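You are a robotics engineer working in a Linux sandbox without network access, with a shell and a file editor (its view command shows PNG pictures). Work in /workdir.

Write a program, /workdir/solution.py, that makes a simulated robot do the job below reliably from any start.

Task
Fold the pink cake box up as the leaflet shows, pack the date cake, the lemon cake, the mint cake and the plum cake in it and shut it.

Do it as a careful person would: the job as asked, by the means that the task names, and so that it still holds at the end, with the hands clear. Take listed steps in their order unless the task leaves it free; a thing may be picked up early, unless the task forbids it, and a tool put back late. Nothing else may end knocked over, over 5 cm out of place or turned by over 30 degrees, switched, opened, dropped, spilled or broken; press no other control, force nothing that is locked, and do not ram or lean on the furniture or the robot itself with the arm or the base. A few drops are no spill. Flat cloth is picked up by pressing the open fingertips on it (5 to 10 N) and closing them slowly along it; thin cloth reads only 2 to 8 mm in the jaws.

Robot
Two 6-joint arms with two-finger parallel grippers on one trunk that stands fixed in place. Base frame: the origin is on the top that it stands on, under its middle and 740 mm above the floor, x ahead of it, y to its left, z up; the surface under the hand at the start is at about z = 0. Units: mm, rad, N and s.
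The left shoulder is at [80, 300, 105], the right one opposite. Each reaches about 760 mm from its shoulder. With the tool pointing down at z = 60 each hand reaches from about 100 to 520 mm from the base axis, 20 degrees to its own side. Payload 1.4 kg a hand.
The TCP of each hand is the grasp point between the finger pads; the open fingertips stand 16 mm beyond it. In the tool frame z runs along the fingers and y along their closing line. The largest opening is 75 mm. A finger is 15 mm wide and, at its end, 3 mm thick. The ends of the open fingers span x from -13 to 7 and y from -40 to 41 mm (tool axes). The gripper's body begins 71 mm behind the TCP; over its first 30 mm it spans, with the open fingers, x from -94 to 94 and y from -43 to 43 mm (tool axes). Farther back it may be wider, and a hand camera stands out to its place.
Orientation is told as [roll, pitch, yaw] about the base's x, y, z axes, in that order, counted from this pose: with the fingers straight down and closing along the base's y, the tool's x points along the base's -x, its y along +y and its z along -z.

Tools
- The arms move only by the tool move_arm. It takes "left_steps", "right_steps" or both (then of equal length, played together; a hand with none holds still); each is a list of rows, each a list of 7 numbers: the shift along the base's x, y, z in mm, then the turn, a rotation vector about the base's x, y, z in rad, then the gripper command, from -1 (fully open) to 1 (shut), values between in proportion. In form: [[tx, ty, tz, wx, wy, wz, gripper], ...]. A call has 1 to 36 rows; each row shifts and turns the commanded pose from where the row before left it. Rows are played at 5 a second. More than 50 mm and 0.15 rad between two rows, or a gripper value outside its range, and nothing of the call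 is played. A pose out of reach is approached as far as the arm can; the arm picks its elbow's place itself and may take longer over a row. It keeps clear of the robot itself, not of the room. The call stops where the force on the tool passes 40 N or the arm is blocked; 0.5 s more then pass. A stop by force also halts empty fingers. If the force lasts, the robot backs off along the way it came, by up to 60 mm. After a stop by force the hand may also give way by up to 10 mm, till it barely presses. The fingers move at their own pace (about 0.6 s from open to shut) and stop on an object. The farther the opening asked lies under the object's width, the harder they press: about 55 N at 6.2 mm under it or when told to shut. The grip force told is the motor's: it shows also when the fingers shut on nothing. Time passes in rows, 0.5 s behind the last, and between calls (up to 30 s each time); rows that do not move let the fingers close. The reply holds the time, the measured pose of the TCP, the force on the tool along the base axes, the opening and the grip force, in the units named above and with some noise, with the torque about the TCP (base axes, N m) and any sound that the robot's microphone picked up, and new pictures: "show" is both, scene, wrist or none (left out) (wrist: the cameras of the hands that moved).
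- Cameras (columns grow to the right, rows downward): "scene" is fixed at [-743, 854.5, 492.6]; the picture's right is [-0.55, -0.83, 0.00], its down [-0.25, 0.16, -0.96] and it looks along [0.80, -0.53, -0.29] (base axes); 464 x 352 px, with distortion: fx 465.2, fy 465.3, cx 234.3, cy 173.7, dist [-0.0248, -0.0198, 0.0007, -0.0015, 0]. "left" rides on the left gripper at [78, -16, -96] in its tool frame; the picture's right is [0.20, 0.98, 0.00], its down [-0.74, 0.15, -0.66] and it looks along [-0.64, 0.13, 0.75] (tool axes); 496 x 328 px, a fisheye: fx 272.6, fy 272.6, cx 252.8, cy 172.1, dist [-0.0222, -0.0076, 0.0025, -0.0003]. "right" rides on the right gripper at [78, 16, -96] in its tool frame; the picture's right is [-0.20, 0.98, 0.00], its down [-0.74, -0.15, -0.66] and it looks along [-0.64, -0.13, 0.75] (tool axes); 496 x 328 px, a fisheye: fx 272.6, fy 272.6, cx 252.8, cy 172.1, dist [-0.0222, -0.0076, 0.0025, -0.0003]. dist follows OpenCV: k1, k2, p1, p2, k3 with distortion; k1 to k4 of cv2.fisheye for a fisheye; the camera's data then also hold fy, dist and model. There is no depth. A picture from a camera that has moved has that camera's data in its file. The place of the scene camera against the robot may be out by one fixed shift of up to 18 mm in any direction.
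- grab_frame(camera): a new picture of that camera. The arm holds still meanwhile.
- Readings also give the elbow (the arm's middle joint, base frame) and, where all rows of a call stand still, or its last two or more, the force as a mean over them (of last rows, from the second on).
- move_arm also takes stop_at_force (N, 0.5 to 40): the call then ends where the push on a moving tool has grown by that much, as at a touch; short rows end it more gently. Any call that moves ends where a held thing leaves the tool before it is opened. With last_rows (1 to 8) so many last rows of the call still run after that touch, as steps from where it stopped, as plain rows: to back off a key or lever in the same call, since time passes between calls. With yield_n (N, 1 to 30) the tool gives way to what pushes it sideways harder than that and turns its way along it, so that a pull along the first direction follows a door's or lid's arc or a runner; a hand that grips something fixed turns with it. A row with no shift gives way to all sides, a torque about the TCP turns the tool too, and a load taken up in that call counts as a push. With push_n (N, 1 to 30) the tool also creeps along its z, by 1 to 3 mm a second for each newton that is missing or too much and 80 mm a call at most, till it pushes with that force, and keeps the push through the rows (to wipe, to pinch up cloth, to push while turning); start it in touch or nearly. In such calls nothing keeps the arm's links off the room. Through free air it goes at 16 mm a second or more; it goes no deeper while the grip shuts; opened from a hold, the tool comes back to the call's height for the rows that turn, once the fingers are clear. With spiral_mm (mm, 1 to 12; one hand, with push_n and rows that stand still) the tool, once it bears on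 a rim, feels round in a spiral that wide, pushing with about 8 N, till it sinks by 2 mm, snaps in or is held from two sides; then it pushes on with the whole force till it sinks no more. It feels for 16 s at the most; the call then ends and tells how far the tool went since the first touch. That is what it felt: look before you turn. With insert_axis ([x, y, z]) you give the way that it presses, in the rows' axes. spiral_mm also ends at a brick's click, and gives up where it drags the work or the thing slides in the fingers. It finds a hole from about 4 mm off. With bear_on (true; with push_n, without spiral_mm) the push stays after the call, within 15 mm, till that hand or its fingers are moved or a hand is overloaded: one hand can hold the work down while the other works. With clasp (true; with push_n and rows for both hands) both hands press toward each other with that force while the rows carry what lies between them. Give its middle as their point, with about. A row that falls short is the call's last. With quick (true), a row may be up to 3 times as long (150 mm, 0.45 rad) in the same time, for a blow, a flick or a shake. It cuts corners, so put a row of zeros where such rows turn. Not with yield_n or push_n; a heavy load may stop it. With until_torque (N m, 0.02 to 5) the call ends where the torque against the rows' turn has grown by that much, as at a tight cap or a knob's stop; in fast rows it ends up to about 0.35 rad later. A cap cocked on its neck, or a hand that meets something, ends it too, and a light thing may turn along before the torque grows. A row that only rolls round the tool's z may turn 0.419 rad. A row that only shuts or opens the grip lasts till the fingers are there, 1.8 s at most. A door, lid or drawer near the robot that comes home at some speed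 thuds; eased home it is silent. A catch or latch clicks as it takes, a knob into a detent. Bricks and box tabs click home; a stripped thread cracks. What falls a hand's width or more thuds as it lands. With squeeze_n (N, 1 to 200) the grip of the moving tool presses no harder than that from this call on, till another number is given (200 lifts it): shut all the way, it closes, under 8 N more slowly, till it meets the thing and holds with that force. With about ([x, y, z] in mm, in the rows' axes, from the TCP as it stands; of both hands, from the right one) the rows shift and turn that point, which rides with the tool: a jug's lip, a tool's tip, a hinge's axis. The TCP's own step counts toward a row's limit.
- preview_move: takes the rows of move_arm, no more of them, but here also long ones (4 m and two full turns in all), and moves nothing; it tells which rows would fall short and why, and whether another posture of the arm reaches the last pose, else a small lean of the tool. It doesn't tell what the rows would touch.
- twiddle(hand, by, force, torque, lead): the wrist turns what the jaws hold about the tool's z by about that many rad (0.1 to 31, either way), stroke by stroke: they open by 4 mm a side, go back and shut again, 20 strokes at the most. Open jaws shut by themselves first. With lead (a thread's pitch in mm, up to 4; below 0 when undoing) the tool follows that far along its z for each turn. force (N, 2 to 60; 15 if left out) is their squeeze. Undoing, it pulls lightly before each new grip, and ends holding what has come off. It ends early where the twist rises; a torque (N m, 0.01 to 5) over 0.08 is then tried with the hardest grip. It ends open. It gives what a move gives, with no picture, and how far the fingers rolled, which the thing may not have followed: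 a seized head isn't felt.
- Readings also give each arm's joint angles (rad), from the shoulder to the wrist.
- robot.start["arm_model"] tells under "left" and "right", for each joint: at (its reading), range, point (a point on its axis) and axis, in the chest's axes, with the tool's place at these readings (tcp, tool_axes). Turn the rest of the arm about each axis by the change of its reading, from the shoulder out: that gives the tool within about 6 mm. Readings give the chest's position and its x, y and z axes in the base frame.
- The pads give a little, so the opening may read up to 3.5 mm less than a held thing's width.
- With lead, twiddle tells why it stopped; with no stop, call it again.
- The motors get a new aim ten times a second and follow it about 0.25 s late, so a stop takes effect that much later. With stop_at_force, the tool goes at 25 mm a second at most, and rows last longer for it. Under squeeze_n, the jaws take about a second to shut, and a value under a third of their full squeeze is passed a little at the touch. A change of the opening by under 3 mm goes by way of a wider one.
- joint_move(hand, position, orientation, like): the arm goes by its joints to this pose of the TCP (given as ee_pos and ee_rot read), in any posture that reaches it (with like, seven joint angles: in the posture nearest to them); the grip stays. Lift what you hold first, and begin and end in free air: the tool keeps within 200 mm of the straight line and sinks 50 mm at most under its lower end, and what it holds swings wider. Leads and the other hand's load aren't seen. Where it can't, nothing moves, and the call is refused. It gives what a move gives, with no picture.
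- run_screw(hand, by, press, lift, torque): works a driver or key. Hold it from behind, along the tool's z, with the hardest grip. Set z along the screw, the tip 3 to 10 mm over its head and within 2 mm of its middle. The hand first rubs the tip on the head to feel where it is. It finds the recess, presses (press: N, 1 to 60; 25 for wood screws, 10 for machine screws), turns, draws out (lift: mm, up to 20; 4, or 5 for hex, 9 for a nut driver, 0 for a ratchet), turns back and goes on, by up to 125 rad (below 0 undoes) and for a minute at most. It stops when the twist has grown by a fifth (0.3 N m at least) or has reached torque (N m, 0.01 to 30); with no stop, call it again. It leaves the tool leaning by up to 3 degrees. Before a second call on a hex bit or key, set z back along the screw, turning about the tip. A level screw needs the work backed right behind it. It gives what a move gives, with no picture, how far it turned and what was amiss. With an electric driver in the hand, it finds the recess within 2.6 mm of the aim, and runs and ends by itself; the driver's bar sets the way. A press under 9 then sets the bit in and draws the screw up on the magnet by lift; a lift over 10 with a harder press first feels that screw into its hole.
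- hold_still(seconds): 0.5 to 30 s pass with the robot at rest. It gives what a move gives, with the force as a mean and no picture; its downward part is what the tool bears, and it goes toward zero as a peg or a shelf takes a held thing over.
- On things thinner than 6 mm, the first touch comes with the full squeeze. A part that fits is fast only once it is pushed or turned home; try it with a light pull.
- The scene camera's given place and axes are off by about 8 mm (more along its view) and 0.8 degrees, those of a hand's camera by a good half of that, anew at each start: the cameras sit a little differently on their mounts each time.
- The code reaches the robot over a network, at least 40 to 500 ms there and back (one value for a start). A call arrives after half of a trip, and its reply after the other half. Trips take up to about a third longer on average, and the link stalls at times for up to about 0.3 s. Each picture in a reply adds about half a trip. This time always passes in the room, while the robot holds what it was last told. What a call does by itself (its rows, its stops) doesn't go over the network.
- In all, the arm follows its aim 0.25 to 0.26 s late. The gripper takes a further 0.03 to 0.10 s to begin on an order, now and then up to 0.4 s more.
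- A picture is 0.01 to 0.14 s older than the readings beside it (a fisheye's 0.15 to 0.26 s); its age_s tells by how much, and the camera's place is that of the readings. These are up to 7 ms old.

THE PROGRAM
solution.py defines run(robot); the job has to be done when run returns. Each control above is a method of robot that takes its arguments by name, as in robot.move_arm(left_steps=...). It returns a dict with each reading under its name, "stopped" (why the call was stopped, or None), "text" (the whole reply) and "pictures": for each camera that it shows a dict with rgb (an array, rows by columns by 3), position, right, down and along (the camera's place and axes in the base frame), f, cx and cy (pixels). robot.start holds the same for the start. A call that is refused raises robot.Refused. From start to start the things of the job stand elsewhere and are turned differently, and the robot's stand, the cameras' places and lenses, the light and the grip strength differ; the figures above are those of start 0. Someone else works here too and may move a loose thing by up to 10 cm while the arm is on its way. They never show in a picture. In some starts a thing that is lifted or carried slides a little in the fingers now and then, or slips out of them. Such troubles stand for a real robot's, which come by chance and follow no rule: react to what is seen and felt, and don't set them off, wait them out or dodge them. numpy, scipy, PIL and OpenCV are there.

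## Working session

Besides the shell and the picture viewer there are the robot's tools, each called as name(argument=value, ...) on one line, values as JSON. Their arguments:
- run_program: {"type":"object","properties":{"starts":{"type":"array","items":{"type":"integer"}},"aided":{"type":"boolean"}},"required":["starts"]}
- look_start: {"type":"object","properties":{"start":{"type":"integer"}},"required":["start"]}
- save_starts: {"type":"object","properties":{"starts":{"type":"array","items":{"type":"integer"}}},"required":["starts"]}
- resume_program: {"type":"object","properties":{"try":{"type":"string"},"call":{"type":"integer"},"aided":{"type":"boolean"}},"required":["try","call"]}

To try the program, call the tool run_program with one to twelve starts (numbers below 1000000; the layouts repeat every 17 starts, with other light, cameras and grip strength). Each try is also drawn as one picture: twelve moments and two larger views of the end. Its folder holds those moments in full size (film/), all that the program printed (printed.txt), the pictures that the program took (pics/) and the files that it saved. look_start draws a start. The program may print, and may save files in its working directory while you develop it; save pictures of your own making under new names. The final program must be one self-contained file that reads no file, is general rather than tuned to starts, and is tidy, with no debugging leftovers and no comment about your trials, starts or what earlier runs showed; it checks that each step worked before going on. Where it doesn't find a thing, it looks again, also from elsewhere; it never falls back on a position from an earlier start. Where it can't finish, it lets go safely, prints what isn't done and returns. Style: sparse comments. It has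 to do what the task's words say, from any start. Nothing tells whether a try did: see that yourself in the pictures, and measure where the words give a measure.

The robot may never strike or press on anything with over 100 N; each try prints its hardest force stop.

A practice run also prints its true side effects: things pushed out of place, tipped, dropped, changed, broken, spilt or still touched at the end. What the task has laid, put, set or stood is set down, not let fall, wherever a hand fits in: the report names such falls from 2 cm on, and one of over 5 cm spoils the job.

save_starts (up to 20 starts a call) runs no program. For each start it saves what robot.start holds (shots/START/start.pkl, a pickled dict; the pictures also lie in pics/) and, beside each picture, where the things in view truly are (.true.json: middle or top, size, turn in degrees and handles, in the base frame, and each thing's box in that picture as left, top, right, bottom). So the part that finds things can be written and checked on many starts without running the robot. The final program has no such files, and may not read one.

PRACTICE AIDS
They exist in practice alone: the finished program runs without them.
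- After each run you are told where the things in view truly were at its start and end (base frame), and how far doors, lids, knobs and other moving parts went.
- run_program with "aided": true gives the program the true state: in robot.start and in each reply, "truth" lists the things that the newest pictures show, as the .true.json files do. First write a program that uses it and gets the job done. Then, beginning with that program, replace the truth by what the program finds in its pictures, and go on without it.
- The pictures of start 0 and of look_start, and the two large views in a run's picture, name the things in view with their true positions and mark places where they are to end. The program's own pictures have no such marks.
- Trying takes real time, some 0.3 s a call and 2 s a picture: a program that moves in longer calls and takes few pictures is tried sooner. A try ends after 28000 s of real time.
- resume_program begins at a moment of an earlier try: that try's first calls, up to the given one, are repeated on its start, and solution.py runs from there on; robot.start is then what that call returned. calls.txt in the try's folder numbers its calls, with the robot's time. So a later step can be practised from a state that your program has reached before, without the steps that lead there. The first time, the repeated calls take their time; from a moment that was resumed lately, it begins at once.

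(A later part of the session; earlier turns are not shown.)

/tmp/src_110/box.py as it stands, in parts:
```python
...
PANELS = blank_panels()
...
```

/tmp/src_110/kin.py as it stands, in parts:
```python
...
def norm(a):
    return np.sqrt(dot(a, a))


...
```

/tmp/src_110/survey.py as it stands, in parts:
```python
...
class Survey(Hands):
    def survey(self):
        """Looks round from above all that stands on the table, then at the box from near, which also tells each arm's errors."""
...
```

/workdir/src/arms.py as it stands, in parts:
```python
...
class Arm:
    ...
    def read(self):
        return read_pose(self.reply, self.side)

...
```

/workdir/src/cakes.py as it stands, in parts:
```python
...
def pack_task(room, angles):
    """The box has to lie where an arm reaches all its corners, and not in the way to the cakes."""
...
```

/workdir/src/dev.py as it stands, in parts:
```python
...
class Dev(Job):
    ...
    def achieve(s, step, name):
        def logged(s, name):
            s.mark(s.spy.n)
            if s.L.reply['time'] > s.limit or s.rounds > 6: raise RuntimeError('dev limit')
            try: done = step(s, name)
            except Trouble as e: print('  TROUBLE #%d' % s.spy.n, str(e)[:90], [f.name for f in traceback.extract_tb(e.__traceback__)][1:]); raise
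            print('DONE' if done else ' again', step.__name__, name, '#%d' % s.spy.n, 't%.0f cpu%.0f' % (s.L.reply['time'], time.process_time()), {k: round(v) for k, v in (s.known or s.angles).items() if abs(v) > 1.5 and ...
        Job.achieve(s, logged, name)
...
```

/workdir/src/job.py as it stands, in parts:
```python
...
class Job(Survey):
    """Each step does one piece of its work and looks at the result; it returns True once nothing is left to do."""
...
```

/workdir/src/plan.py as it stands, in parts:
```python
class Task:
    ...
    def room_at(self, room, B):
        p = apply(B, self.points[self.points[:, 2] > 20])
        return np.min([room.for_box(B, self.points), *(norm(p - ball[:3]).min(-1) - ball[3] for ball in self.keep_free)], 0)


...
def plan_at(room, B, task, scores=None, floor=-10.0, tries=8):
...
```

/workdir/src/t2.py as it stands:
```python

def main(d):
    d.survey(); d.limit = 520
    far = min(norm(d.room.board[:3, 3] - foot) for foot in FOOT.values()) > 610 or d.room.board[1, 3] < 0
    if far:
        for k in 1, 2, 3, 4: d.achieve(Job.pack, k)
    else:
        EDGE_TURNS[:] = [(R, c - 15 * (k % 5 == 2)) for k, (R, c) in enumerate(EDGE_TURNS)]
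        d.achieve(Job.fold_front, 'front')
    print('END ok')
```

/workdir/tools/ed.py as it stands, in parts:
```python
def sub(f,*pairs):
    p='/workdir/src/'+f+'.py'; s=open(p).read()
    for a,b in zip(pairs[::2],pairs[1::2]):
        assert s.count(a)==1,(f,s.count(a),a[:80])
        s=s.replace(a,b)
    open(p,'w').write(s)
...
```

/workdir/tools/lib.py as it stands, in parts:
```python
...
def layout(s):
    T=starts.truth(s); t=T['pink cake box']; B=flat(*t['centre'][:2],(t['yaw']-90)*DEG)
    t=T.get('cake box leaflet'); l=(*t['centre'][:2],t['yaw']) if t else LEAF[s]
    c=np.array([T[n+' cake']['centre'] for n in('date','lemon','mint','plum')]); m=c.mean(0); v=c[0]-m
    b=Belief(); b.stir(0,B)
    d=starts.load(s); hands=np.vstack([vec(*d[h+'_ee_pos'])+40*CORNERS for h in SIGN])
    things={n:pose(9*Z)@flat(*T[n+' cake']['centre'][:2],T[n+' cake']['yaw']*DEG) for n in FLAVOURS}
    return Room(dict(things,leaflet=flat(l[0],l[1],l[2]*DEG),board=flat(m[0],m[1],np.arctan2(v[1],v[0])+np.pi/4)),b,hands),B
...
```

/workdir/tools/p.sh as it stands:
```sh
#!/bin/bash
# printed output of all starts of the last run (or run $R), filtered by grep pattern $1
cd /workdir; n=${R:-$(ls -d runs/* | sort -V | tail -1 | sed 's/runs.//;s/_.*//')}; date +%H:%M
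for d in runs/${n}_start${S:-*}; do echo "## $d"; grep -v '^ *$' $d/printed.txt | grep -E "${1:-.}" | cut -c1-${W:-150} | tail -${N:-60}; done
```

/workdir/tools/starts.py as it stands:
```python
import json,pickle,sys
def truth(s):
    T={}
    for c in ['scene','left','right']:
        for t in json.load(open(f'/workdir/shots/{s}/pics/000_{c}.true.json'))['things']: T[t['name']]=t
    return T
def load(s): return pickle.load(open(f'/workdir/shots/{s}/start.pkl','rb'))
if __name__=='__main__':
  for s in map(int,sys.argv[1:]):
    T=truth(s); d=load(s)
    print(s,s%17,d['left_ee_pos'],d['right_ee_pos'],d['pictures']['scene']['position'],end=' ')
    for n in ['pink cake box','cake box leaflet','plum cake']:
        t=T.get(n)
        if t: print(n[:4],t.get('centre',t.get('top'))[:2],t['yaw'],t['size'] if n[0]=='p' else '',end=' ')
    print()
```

```bash
cd /workdir && R=117 S=1 N=200 W=170 tools/p.sh | tail -70; R=117 S=9 N=200 W=170 tools/p.sh | tail -70
```

```text
07:28
## runs/117_start1
   #0 truth box (316,192,13)
   #24 see l 0.89 h0.4 (316,192,13) d(1,-2,-0.7)
   #26 see l 0.90 h0.3 (316,192,13) d(-1,0,-0.5)
   #28 see r 0.88 h0.6 (316,192,13) d(-1,0,-0.4)
   #31 see r 0.80 h0.3 (316,192,13) d(-2,-1,-0.7)
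  plan pry 0s (315,191,12) left z[ 0.5  0.  -0.9] x[-0.9  0.  -0.5] 10 32 hold [-18.  -0.]
   #36 see l 0.88 h0.7 (316,192,13) d(-1,0,-0.9)
   #41 see l 0.82 h0.9 (317,192,13) d(-2,1,-0.1) front 0(+2~2) top 28(-5~4)
   #47 see l 0.82 h1.0 (317,193,13) d(-4,-0,0.1) front 0(+4~2) top 43(-7~4)
  slide (313,192,13) -> (289,199,13)
   #52 see l 0.89 h0.3 (294,201,14) d(-3,-0,-0.8)
  slide (291,200,13) -> (270,199,13)
   #54 see l 0.90 h0.3 (279,201,14) d(-3,1,-0.5)
  plan roll_front 6s (276,202,13) left 1 30 7 hold [-11. -26.]
   #59 see l 0.88 h0.2 (279,201,14) d(1,-1,-0.3)
   #61 see l 0.88 h1.7 (279,201,14) d(1,-2,-0.2) front 29(+1~5) top 43(+1~7)
   #63 see l 0.82 h0.3 (279,201,14) d(1,-3,-0.4) front 29(+1~1) top 43(+2~1)
   #75 see l 0.89 h5.0 (278,201,15) d(1,-3,-0.9) front 35(+6~1) top 82(+8~8) inner 61(+29~20)
   #77 see l 0.78 h1.2 (278,201,15) d(0,-3,-1.0) front 35(+3~1) top 82(+10~4) inner 61(-11~5)
 again fold_front front #77 t274 cpu47 
  plan roll_front 0s (279,199,14) left 0 -30 23 hold [-34. -52.]
   #82 see l 0.84 h0.6 (278,201,15) d(-0,-1,-1.2) top 82(+11~4) inner 61(-13~4)
   #91 see l 0.79 h2.7 (278,201,15) d(0,1,-1.3) front 35(+2~3) inner 62(+3~11)
   #93 see l 0.66 h1.5 (278,201,15) d(0,1,-1.1) front 35(-1~1) top 79(+8~5) inner 62(-7~6)
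   #95 see l 0.70 h1.4 (278,201,15) d(-0,-0,-1.1) front 35(-0~1) inner 62(-5~5)
 again fold_front front #95 t342 cpu48 
  plan roll_front 0s (278,201,14) left 0 -30 22 hold [-34. -52.]
   #100 see l 0.84 h0.6 (279,202,15) d(-2,0,-0.7)
   #107 stopped in row 2 (left hand): the force on the tool passed its limit at 40 N (the readings are from after the stop)
  TROUBLE #107 the left arm was stopped in row 2 (left hand): the force on the tool passed its limit at 4 ['fold_front', 'roll_front', 'insist', 'follow', 'play']
   #111 stopped in row 5 (left hand): the held thing left the tool
   #112 see l 0.07 h6.3 (307,268,10) d(-42,-60,4.3) front 53(-18~25) inner 70(-13~5)
   #114 see l 0.17 h6.4 (255,269,8) d(12,-70,6.3) front 54(-19~25) inner 70(-14~5)
   #116 see l 0.09 h9.1 (312,264,-4) d(-31,-65,18.3) front 50(-15~25) inner 70(-13~6)
   #118 see l 0.01 h19.3 (333,281,32) d(-90,-37,-17.7) front 49(-14~26) inner 69(-13~9)
   #120 see l 0.88 h0.9 (290,214,23) d(-5,-2,-0.6) front 47(-3~4) top 84(+7~9)
  plan roll_front 0s (286,210,22) left 1 15 20 hold [-34. -26.]
   #124 see l 0.86 h0.4 (290,214,23) d(1,-2,0.1) top 84(+9~8) inner 66(-7~10)
   #133 see l 0.86 h4.8 (290,214,24) d(2,-3,-1.0) front 35(+4~2) inner 67(+22~19)
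   #135 see l 0.83 h1.0 (290,214,24) d(1,-2,-1.0) front 35(+2~1) top 83(+10~4) inner 67(-10~4)
 again fold_front front #135 t500 cpu63 
  plan roll_front 0s (292,212,23) left 0 -30 23 hold [-57. -52.]
   #140 see l 0.86 h0.6 (290,214,24) d(-1,-1,-1.0) top 83(+10~3) inner 67(-11~4)
   #149 see l 0.74 h3.0 (291,214,23) d(-3,-0,-0.6) front 40(-4~3) top 85(-10~11) inner 68(+12~12)
   #151 see l 0.87 h1.2 (291,214,23) d(-3,-0,-0.5) front 40(-3~2) inner 68(-2~5)
 again fold_front front #151 t566 cpu64 
END Traceback (most recent call last):
  File "solution.py", line 2343, in run
    try: main(d)
         ~~~~^^^
  File "solution.py", line 2355, in main
    d.achieve(Job.fold_front, 'front')
    ~~~~~~~~~^^^^^^^^^^^^^^^^^^^^^^^^^
  File "solution.py", line 2297, in achieve
    Job.achieve(s, logged, name)
    ~~~~~~~~~~~^^^^^^^^^^^^^^^^^
  File "solution.py", line 1911, in achieve
    if step(self, name):
       ~~~~^^^^^^^^^^^^
  File "solution.py", line 2293, in logged
    if s.L.reply['time'] > s.limit or s.rounds > 6: raise RuntimeError('dev limit')
                                                    ^^^^^^^^^^^^^^^^^^^^^^^^^^^^^^^
RuntimeError: dev limit
07:28
## runs/117_start9
   #0 truth box (318,141,5)
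   #24 see l 0.89 h0.4 (318,141,5) d(8,-10,-1.4)
   #26 see l 0.88 h0.3 (318,141,5) d(8,-10,-1.4)
   #28 see r 0.88 h0.4 (318,141,5) d(8,-9,-1.1)
   #30 see r 0.83 h0.3 (318,141,5) d(7,-10,-1.4)
  plan pry 0s (326,132,4) left z[ 0.5  0.1 -0.9] x[-0.9  0.1 -0.5] 10 21 hold [ 1. -0.]
   #35 see l 0.87 h0.7 (318,141,5) d(9,-10,-1.3)
   #40 see l 0.84 h0.9 (318,141,5) d(8,-10,-0.5) front -0(+3~2) top 39(-5~3)
  slide (327,131,4) -> (275,164,4)
   #45 see l 0.92 h0.3 (262,171,7) d(12,-7,-1.5)
  slide (274,165,6) -> (254,170,6)
   #47 see l 0.93 h0.3 (243,177,7) d(12,-8,-1.2)
  plan roll_front 8s (255,170,6) left 1 30 10 hold [-11. -26.]
   #52 see l 0.82 h0.2 (244,177,7) d(10,-8,-0.9)
   #55 see l 0.89 h1.1 (244,177,7) d(10,-8,-0.8) front 29(-2~3) top 41(+5~4)
   #57 see l 0.85 h0.3 (244,177,7) d(10,-9,-0.8) front 29(-1~1) top 41(+4~1)
   #65 heard: click, click
   #67 see l 0.92 h5.0 (244,175,7) d(10,-8,-1.3) front 36(+5~1) top 77(+13~8) inner 52(+38~20)
   #69 see l 0.79 h1.4 (244,175,7) d(10,-8,-1.2) front 36(+3~1) top 77(+14~5) inner 52(-18~6)
   #71 see l 0.85 h1.1 (244,175,7) d(10,-8,-1.2) front 36(+3~1) top 77(+17~4) inner 52(-21~4)
 again fold_front front #71 t248 cpu46 
  plan roll_front 0s (255,168,6) left 0 -30 19 hold [-34. -51.]
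   #77 see l 0.86 h0.5 (244,175,7) d(10,-8,-1.2) top 77(+18~4) inner 52(-21~4)
   #81 heard: click, click
   #86 see l 0.74 h1.9 (245,175,7) d(9,-9,-1.2) front 37(-0~2) inner 50(-1~8)
   #88 see l 0.77 h0.9 (245,175,7) d(9,-8,-1.1) front 37(+1~1) inner 50(-2~4)
 again fold_front front #88 t316 cpu47 
  plan roll_front 0s (255,168,6) left 0 -30 19 hold [-34. -52.]
   #92 see l 0.84 h0.5 (245,175,7) d(9,-8,-1.4)
   #96 heard: click, click stopped in row 7 (left hand): the held thing left the tool
   #103 see l 0.81 h1.9 (246,176,7) d(9,-9,-1.0) front 38(+1~2) inner 54(+0~7)
   #105 see l 0.74 h1.2 (246,176,7) d(9,-8,-1.0) front 38(+1~1) inner 54(-4~5)
 again fold_front front #105 t382 cpu48 
  plan roll_front 0s (256,169,6) left 1 15 18 hold [-11. -52.]
   #110 see l 0.91 h0.3 (246,176,7) d(8,-7,-1.1)
   #116 stopped in row 7 (left hand): the force on the tool passed its limit at 40 N (the readings are from after the stop)
  TROUBLE #116 the left arm was stopped in row 7 (left hand): the force on the tool passed its limit at 4 ['fold_front', 'roll_front', 'insist', 'follow', 'play']
   #121 see l 0.90 h0.9 (243,178,9) d(10,-7,-0.6) front 50(+3~4) inner 64(-14~5)
  plan roll_front 0s (254,173,8) left 1 15 17 hold [-11. -52.]
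   #125 see l 0.90 h0.5 (243,178,9) d(8,-6,-0.9) inner 64(-14~5)
   #134 see l 0.90 h4.2 (242,178,10) d(9,-8,-1.3) front 39(+4~2) inner 66(+20~17)
   #136 see l 0.69 h1.6 (242,178,10) d(8,-8,-1.2) front 39(+1~1) inner 66(+8~6)
   #138 see l 0.70 h1.3 (242,178,10) d(7,-8,-1.1) front 39(+1~1) inner 66(+5~5)
 again fold_front front #138 t525 cpu53 
END Traceback (most recent call last):
  File "solution.py", line 2343, in run
    try: main(d)
         ~~~~^^^
  File "solution.py", line 2355, in main
    d.achieve(Job.fold_front, 'front')
    ~~~~~~~~~^^^^^^^^^^^^^^^^^^^^^^^^^
  File "solution.py", line 2297, in achieve
    Job.achieve(s, logged, name)
    ~~~~~~~~~~~^^^^^^^^^^^^^^^^^
  File "solution.py", line 1911, in achieve
    if step(self, name):
       ~~~~^^^^^^^^^^^^
  File "solution.py", line 2293, in logged
    if s.L.reply['time'] > s.limit or s.rounds > 6: raise RuntimeError('dev limit')
                                                    ^^^^^^^^^^^^^^^^^^^^^^^^^^^^^^^
RuntimeError: dev limit
```

```bash
cd /workdir && python - <<'E'
exec(open('tools/ed.py').read())
import inspect
print(inspect.getsource(sub) if False else open('tools/ed.py').read())
E
cat tools/lib.py; cat /tmp/sh.py; cat tools/b.sh tools/p.sh
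```

```text
def sub(f,*pairs):
    p='/workdir/src/'+f+'.py'; s=open(p).read()
    for a,b in zip(pairs[::2],pairs[1::2]):
        assert s.count(a)==1,(f,s.count(a),a[:80])
        s=s.replace(a,b)
    open(p,'w').write(s)
def cut(f,a,b,new):
    """replace from a up to (not including) b; b None: to the end"""
    p='/workdir/src/'+f+'.py'; s=open(p).read()
    assert s.count(a)==1,(f,s.count(a),a)
    i=s.index(a); j=len(s) if b is None else s.index(b,i+1)
    open(p,'w').write(s[:i]+new+s[j:])
def add(f,new): open('/workdir/src/'+f+'.py','a').write(new)

import sys,pickle,glob,json,os
sys.path.insert(0,'/workdir/tools')
from mont import mont
import starts
for _f in open('/workdir/src/LIB').read().split(): exec(compile(open(f'/workdir/src/{_f}.py').read(),_f+'.py','exec'))
np.set_printoptions(precision=2,suppress=True,linewidth=170)
def rundir(n=None):
    if isinstance(n,tuple): return '/workdir/runs/%03d_start%d'%n
    return sorted(glob.glob('/workdir/runs/*' if n is None else f'/workdir/runs/{int(n):03d}_*'),key=lambda s:int(os.path.basename(s).split('_')[0]))[-1]
def log(n=None): return pickle.load(open(rundir(n)+'/log.pkl','rb'))
def bgr(a): return np.ascontiguousarray(a[...,::-1])
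LEAF={6:(560,-160,175),13:(220,-560,120),15:(675,-134,174)}
def layout(s):
    T=starts.truth(s); t=T['pink cake box']; B=flat(*t['centre'][:2],(t['yaw']-90)*DEG)
    t=T.get('cake box leaflet'); l=(*t['centre'][:2],t['yaw']) if t else LEAF[s]
    c=np.array([T[n+' cake']['centre'] for n in('date','lemon','mint','plum')]); m=c.mean(0); v=c[0]-m
    b=Belief(); b.stir(0,B)
    d=starts.load(s); hands=np.vstack([vec(*d[h+'_ee_pos'])+40*CORNERS for h in SIGN])
    things={n:pose(9*Z)@flat(*T[n+' cake']['centre'][:2],T[n+' cake']['yaw']*DEG) for n in FLAVOURS}
    return Room(dict(things,leaflet=flat(l[0],l[1],l[2]*DEG),board=flat(m[0],m[1],np.arctan2(v[1],v[0])+np.pi/4)),b,hands),B
ALL=[0,1,2,20,4,5,6,7,8,9,10,11,12,13,14,15,16]
def xyh(B): return '(%d,%d,%d)'%(B[0,3],B[1,3],heading(B)/DEG)

def why(room, side, B, way):
    """the limiting terms of ease for one way"""
    keys=way.keys(); T=B@keys.poses(); op=keys.openings(); F=np.array([w['force'] for w in keys.points])@B[:3,:3].T
    q,reach=inverse(side,T); tips=T[:,:3,3]+T[:,:3,:3]@TIP; J=jacobian(side,q,tips)[...,:3]; bend=dot(J,F[:,None])/STIFFNESS
    P=spheres(side,q,op); lim=np.minimum(q-Q_LO,Q_HI-q)
    return dict(reach=round(200*reach.min()),joint=int(lim.min(0).argmin()),jl=round(200*lim.min()),leaf=round((from_leaflet(P,room.leaflet)-8-RADII).min()),room=np.min(room.gaps(P,True),-1).round(),defl=round(3*(98-norm((J*bend[...,None]).sum(-2))).min()))
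FOLDED=dict({n:0 for n in PANELS},**{n:90 for n in('side+','side-','fear+','fear-','bear+','bear-','front','top','inner')})
FLAPPED=dict(FOLDED,**{'wing+':75,'wing-':75,'tuck':88})
exec(open('/workdir/tools/lib.py').read())
for s in 2,5,11,14,15,16:
    room,B=layout(s); cakes=dict(room.cakes); print('layout',s,'board',xyh(room.board))
    for name in sorted(cakes,key=lambda n:norm(cakes[n][:3,3]-FOOT['left'])):
        C=cakes.pop(name); room.cakes=dict(cakes)
        for k in range(6):
            out=C[:3,3]-FOOT['left']; m=best_grasps(room,'left',C[None],[*cakes.values(),B])[0][0]
            tag='  %s r%.0f/%.0f'%(name,norm(out[:2]),(heading(C)/DEG-np.arctan2(out[1],out[0])/DEG+45)%90-45)
            if m.max()>2:
                if k or m.max()<12: print(tag,'grasp',m.max().round(),TILTS[m.argmax()])
                break
            t=time.time()
            try: p=plan_shove(room,C,[*cakes.values(),B])
            except Trouble: print(tag,'FAIL'); break
            R=p.way.points[0]['R']; w,track=shove_way(C,R,*p.way.style[3:]); print(tag,p.way.style,round(p.score),'%.1fs'%(time.time()-t), 'flank.home %.2f'%(-R[:,0]@unit(out)))
            C=pose(track[-1],frame(Z,R[:,0]))
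#!/bin/bash
cd /workdir; cat $(for f in $(cat src/LIB) dev "$@"; do echo src/$f.py; done) > solution.py; python3 -m py_compile solution.py
#!/bin/bash
# printed output of all starts of the last run (or run $R), filtered by grep pattern $1
cd /workdir; n=${R:-$(ls -d runs/* | sort -V | tail -1 | sed 's/runs.//;s/_.*//')}; date +%H:%M
for d in runs/${n}_start${S:-*}; do echo "## $d"; grep -v '^ *$' $d/printed.txt | grep -E "${1:-.}" | cut -c1-${W:-150} | tail -${N:-60}; done
```

```bash
cd /workdir && python - <<'E'
exec(open('tools/ed.py').read())
sub('plan',"norm(p - ball[:3]).min(-1) - ball[3]","norm(p - ball[:3]).min(-1, initial=np.inf) - ball[3]")
open('src/t2.py','w').write('''
def main(d):
    d.survey(); d.limit = 620
    for k in 1, 2, 3, 4: d.achieve(Job.pack, k)
    print('END ok')
''')
E
tools/b.sh t2
cat > /tmp/pk.py <<'E'
exec(open('/workdir/tools/lib.py').read())
for s in 2,15,20:
    room,B=layout(s); a={n:0 for n in PANELS}
    t=pack_task(room,a); p=plan_at(room,B,t); print(s,len(t.ways),p.score)
E
python /tmp/pk.py
```

```text
2 12 13.626610750222085
15 12 25.0
20 12 25.0
```

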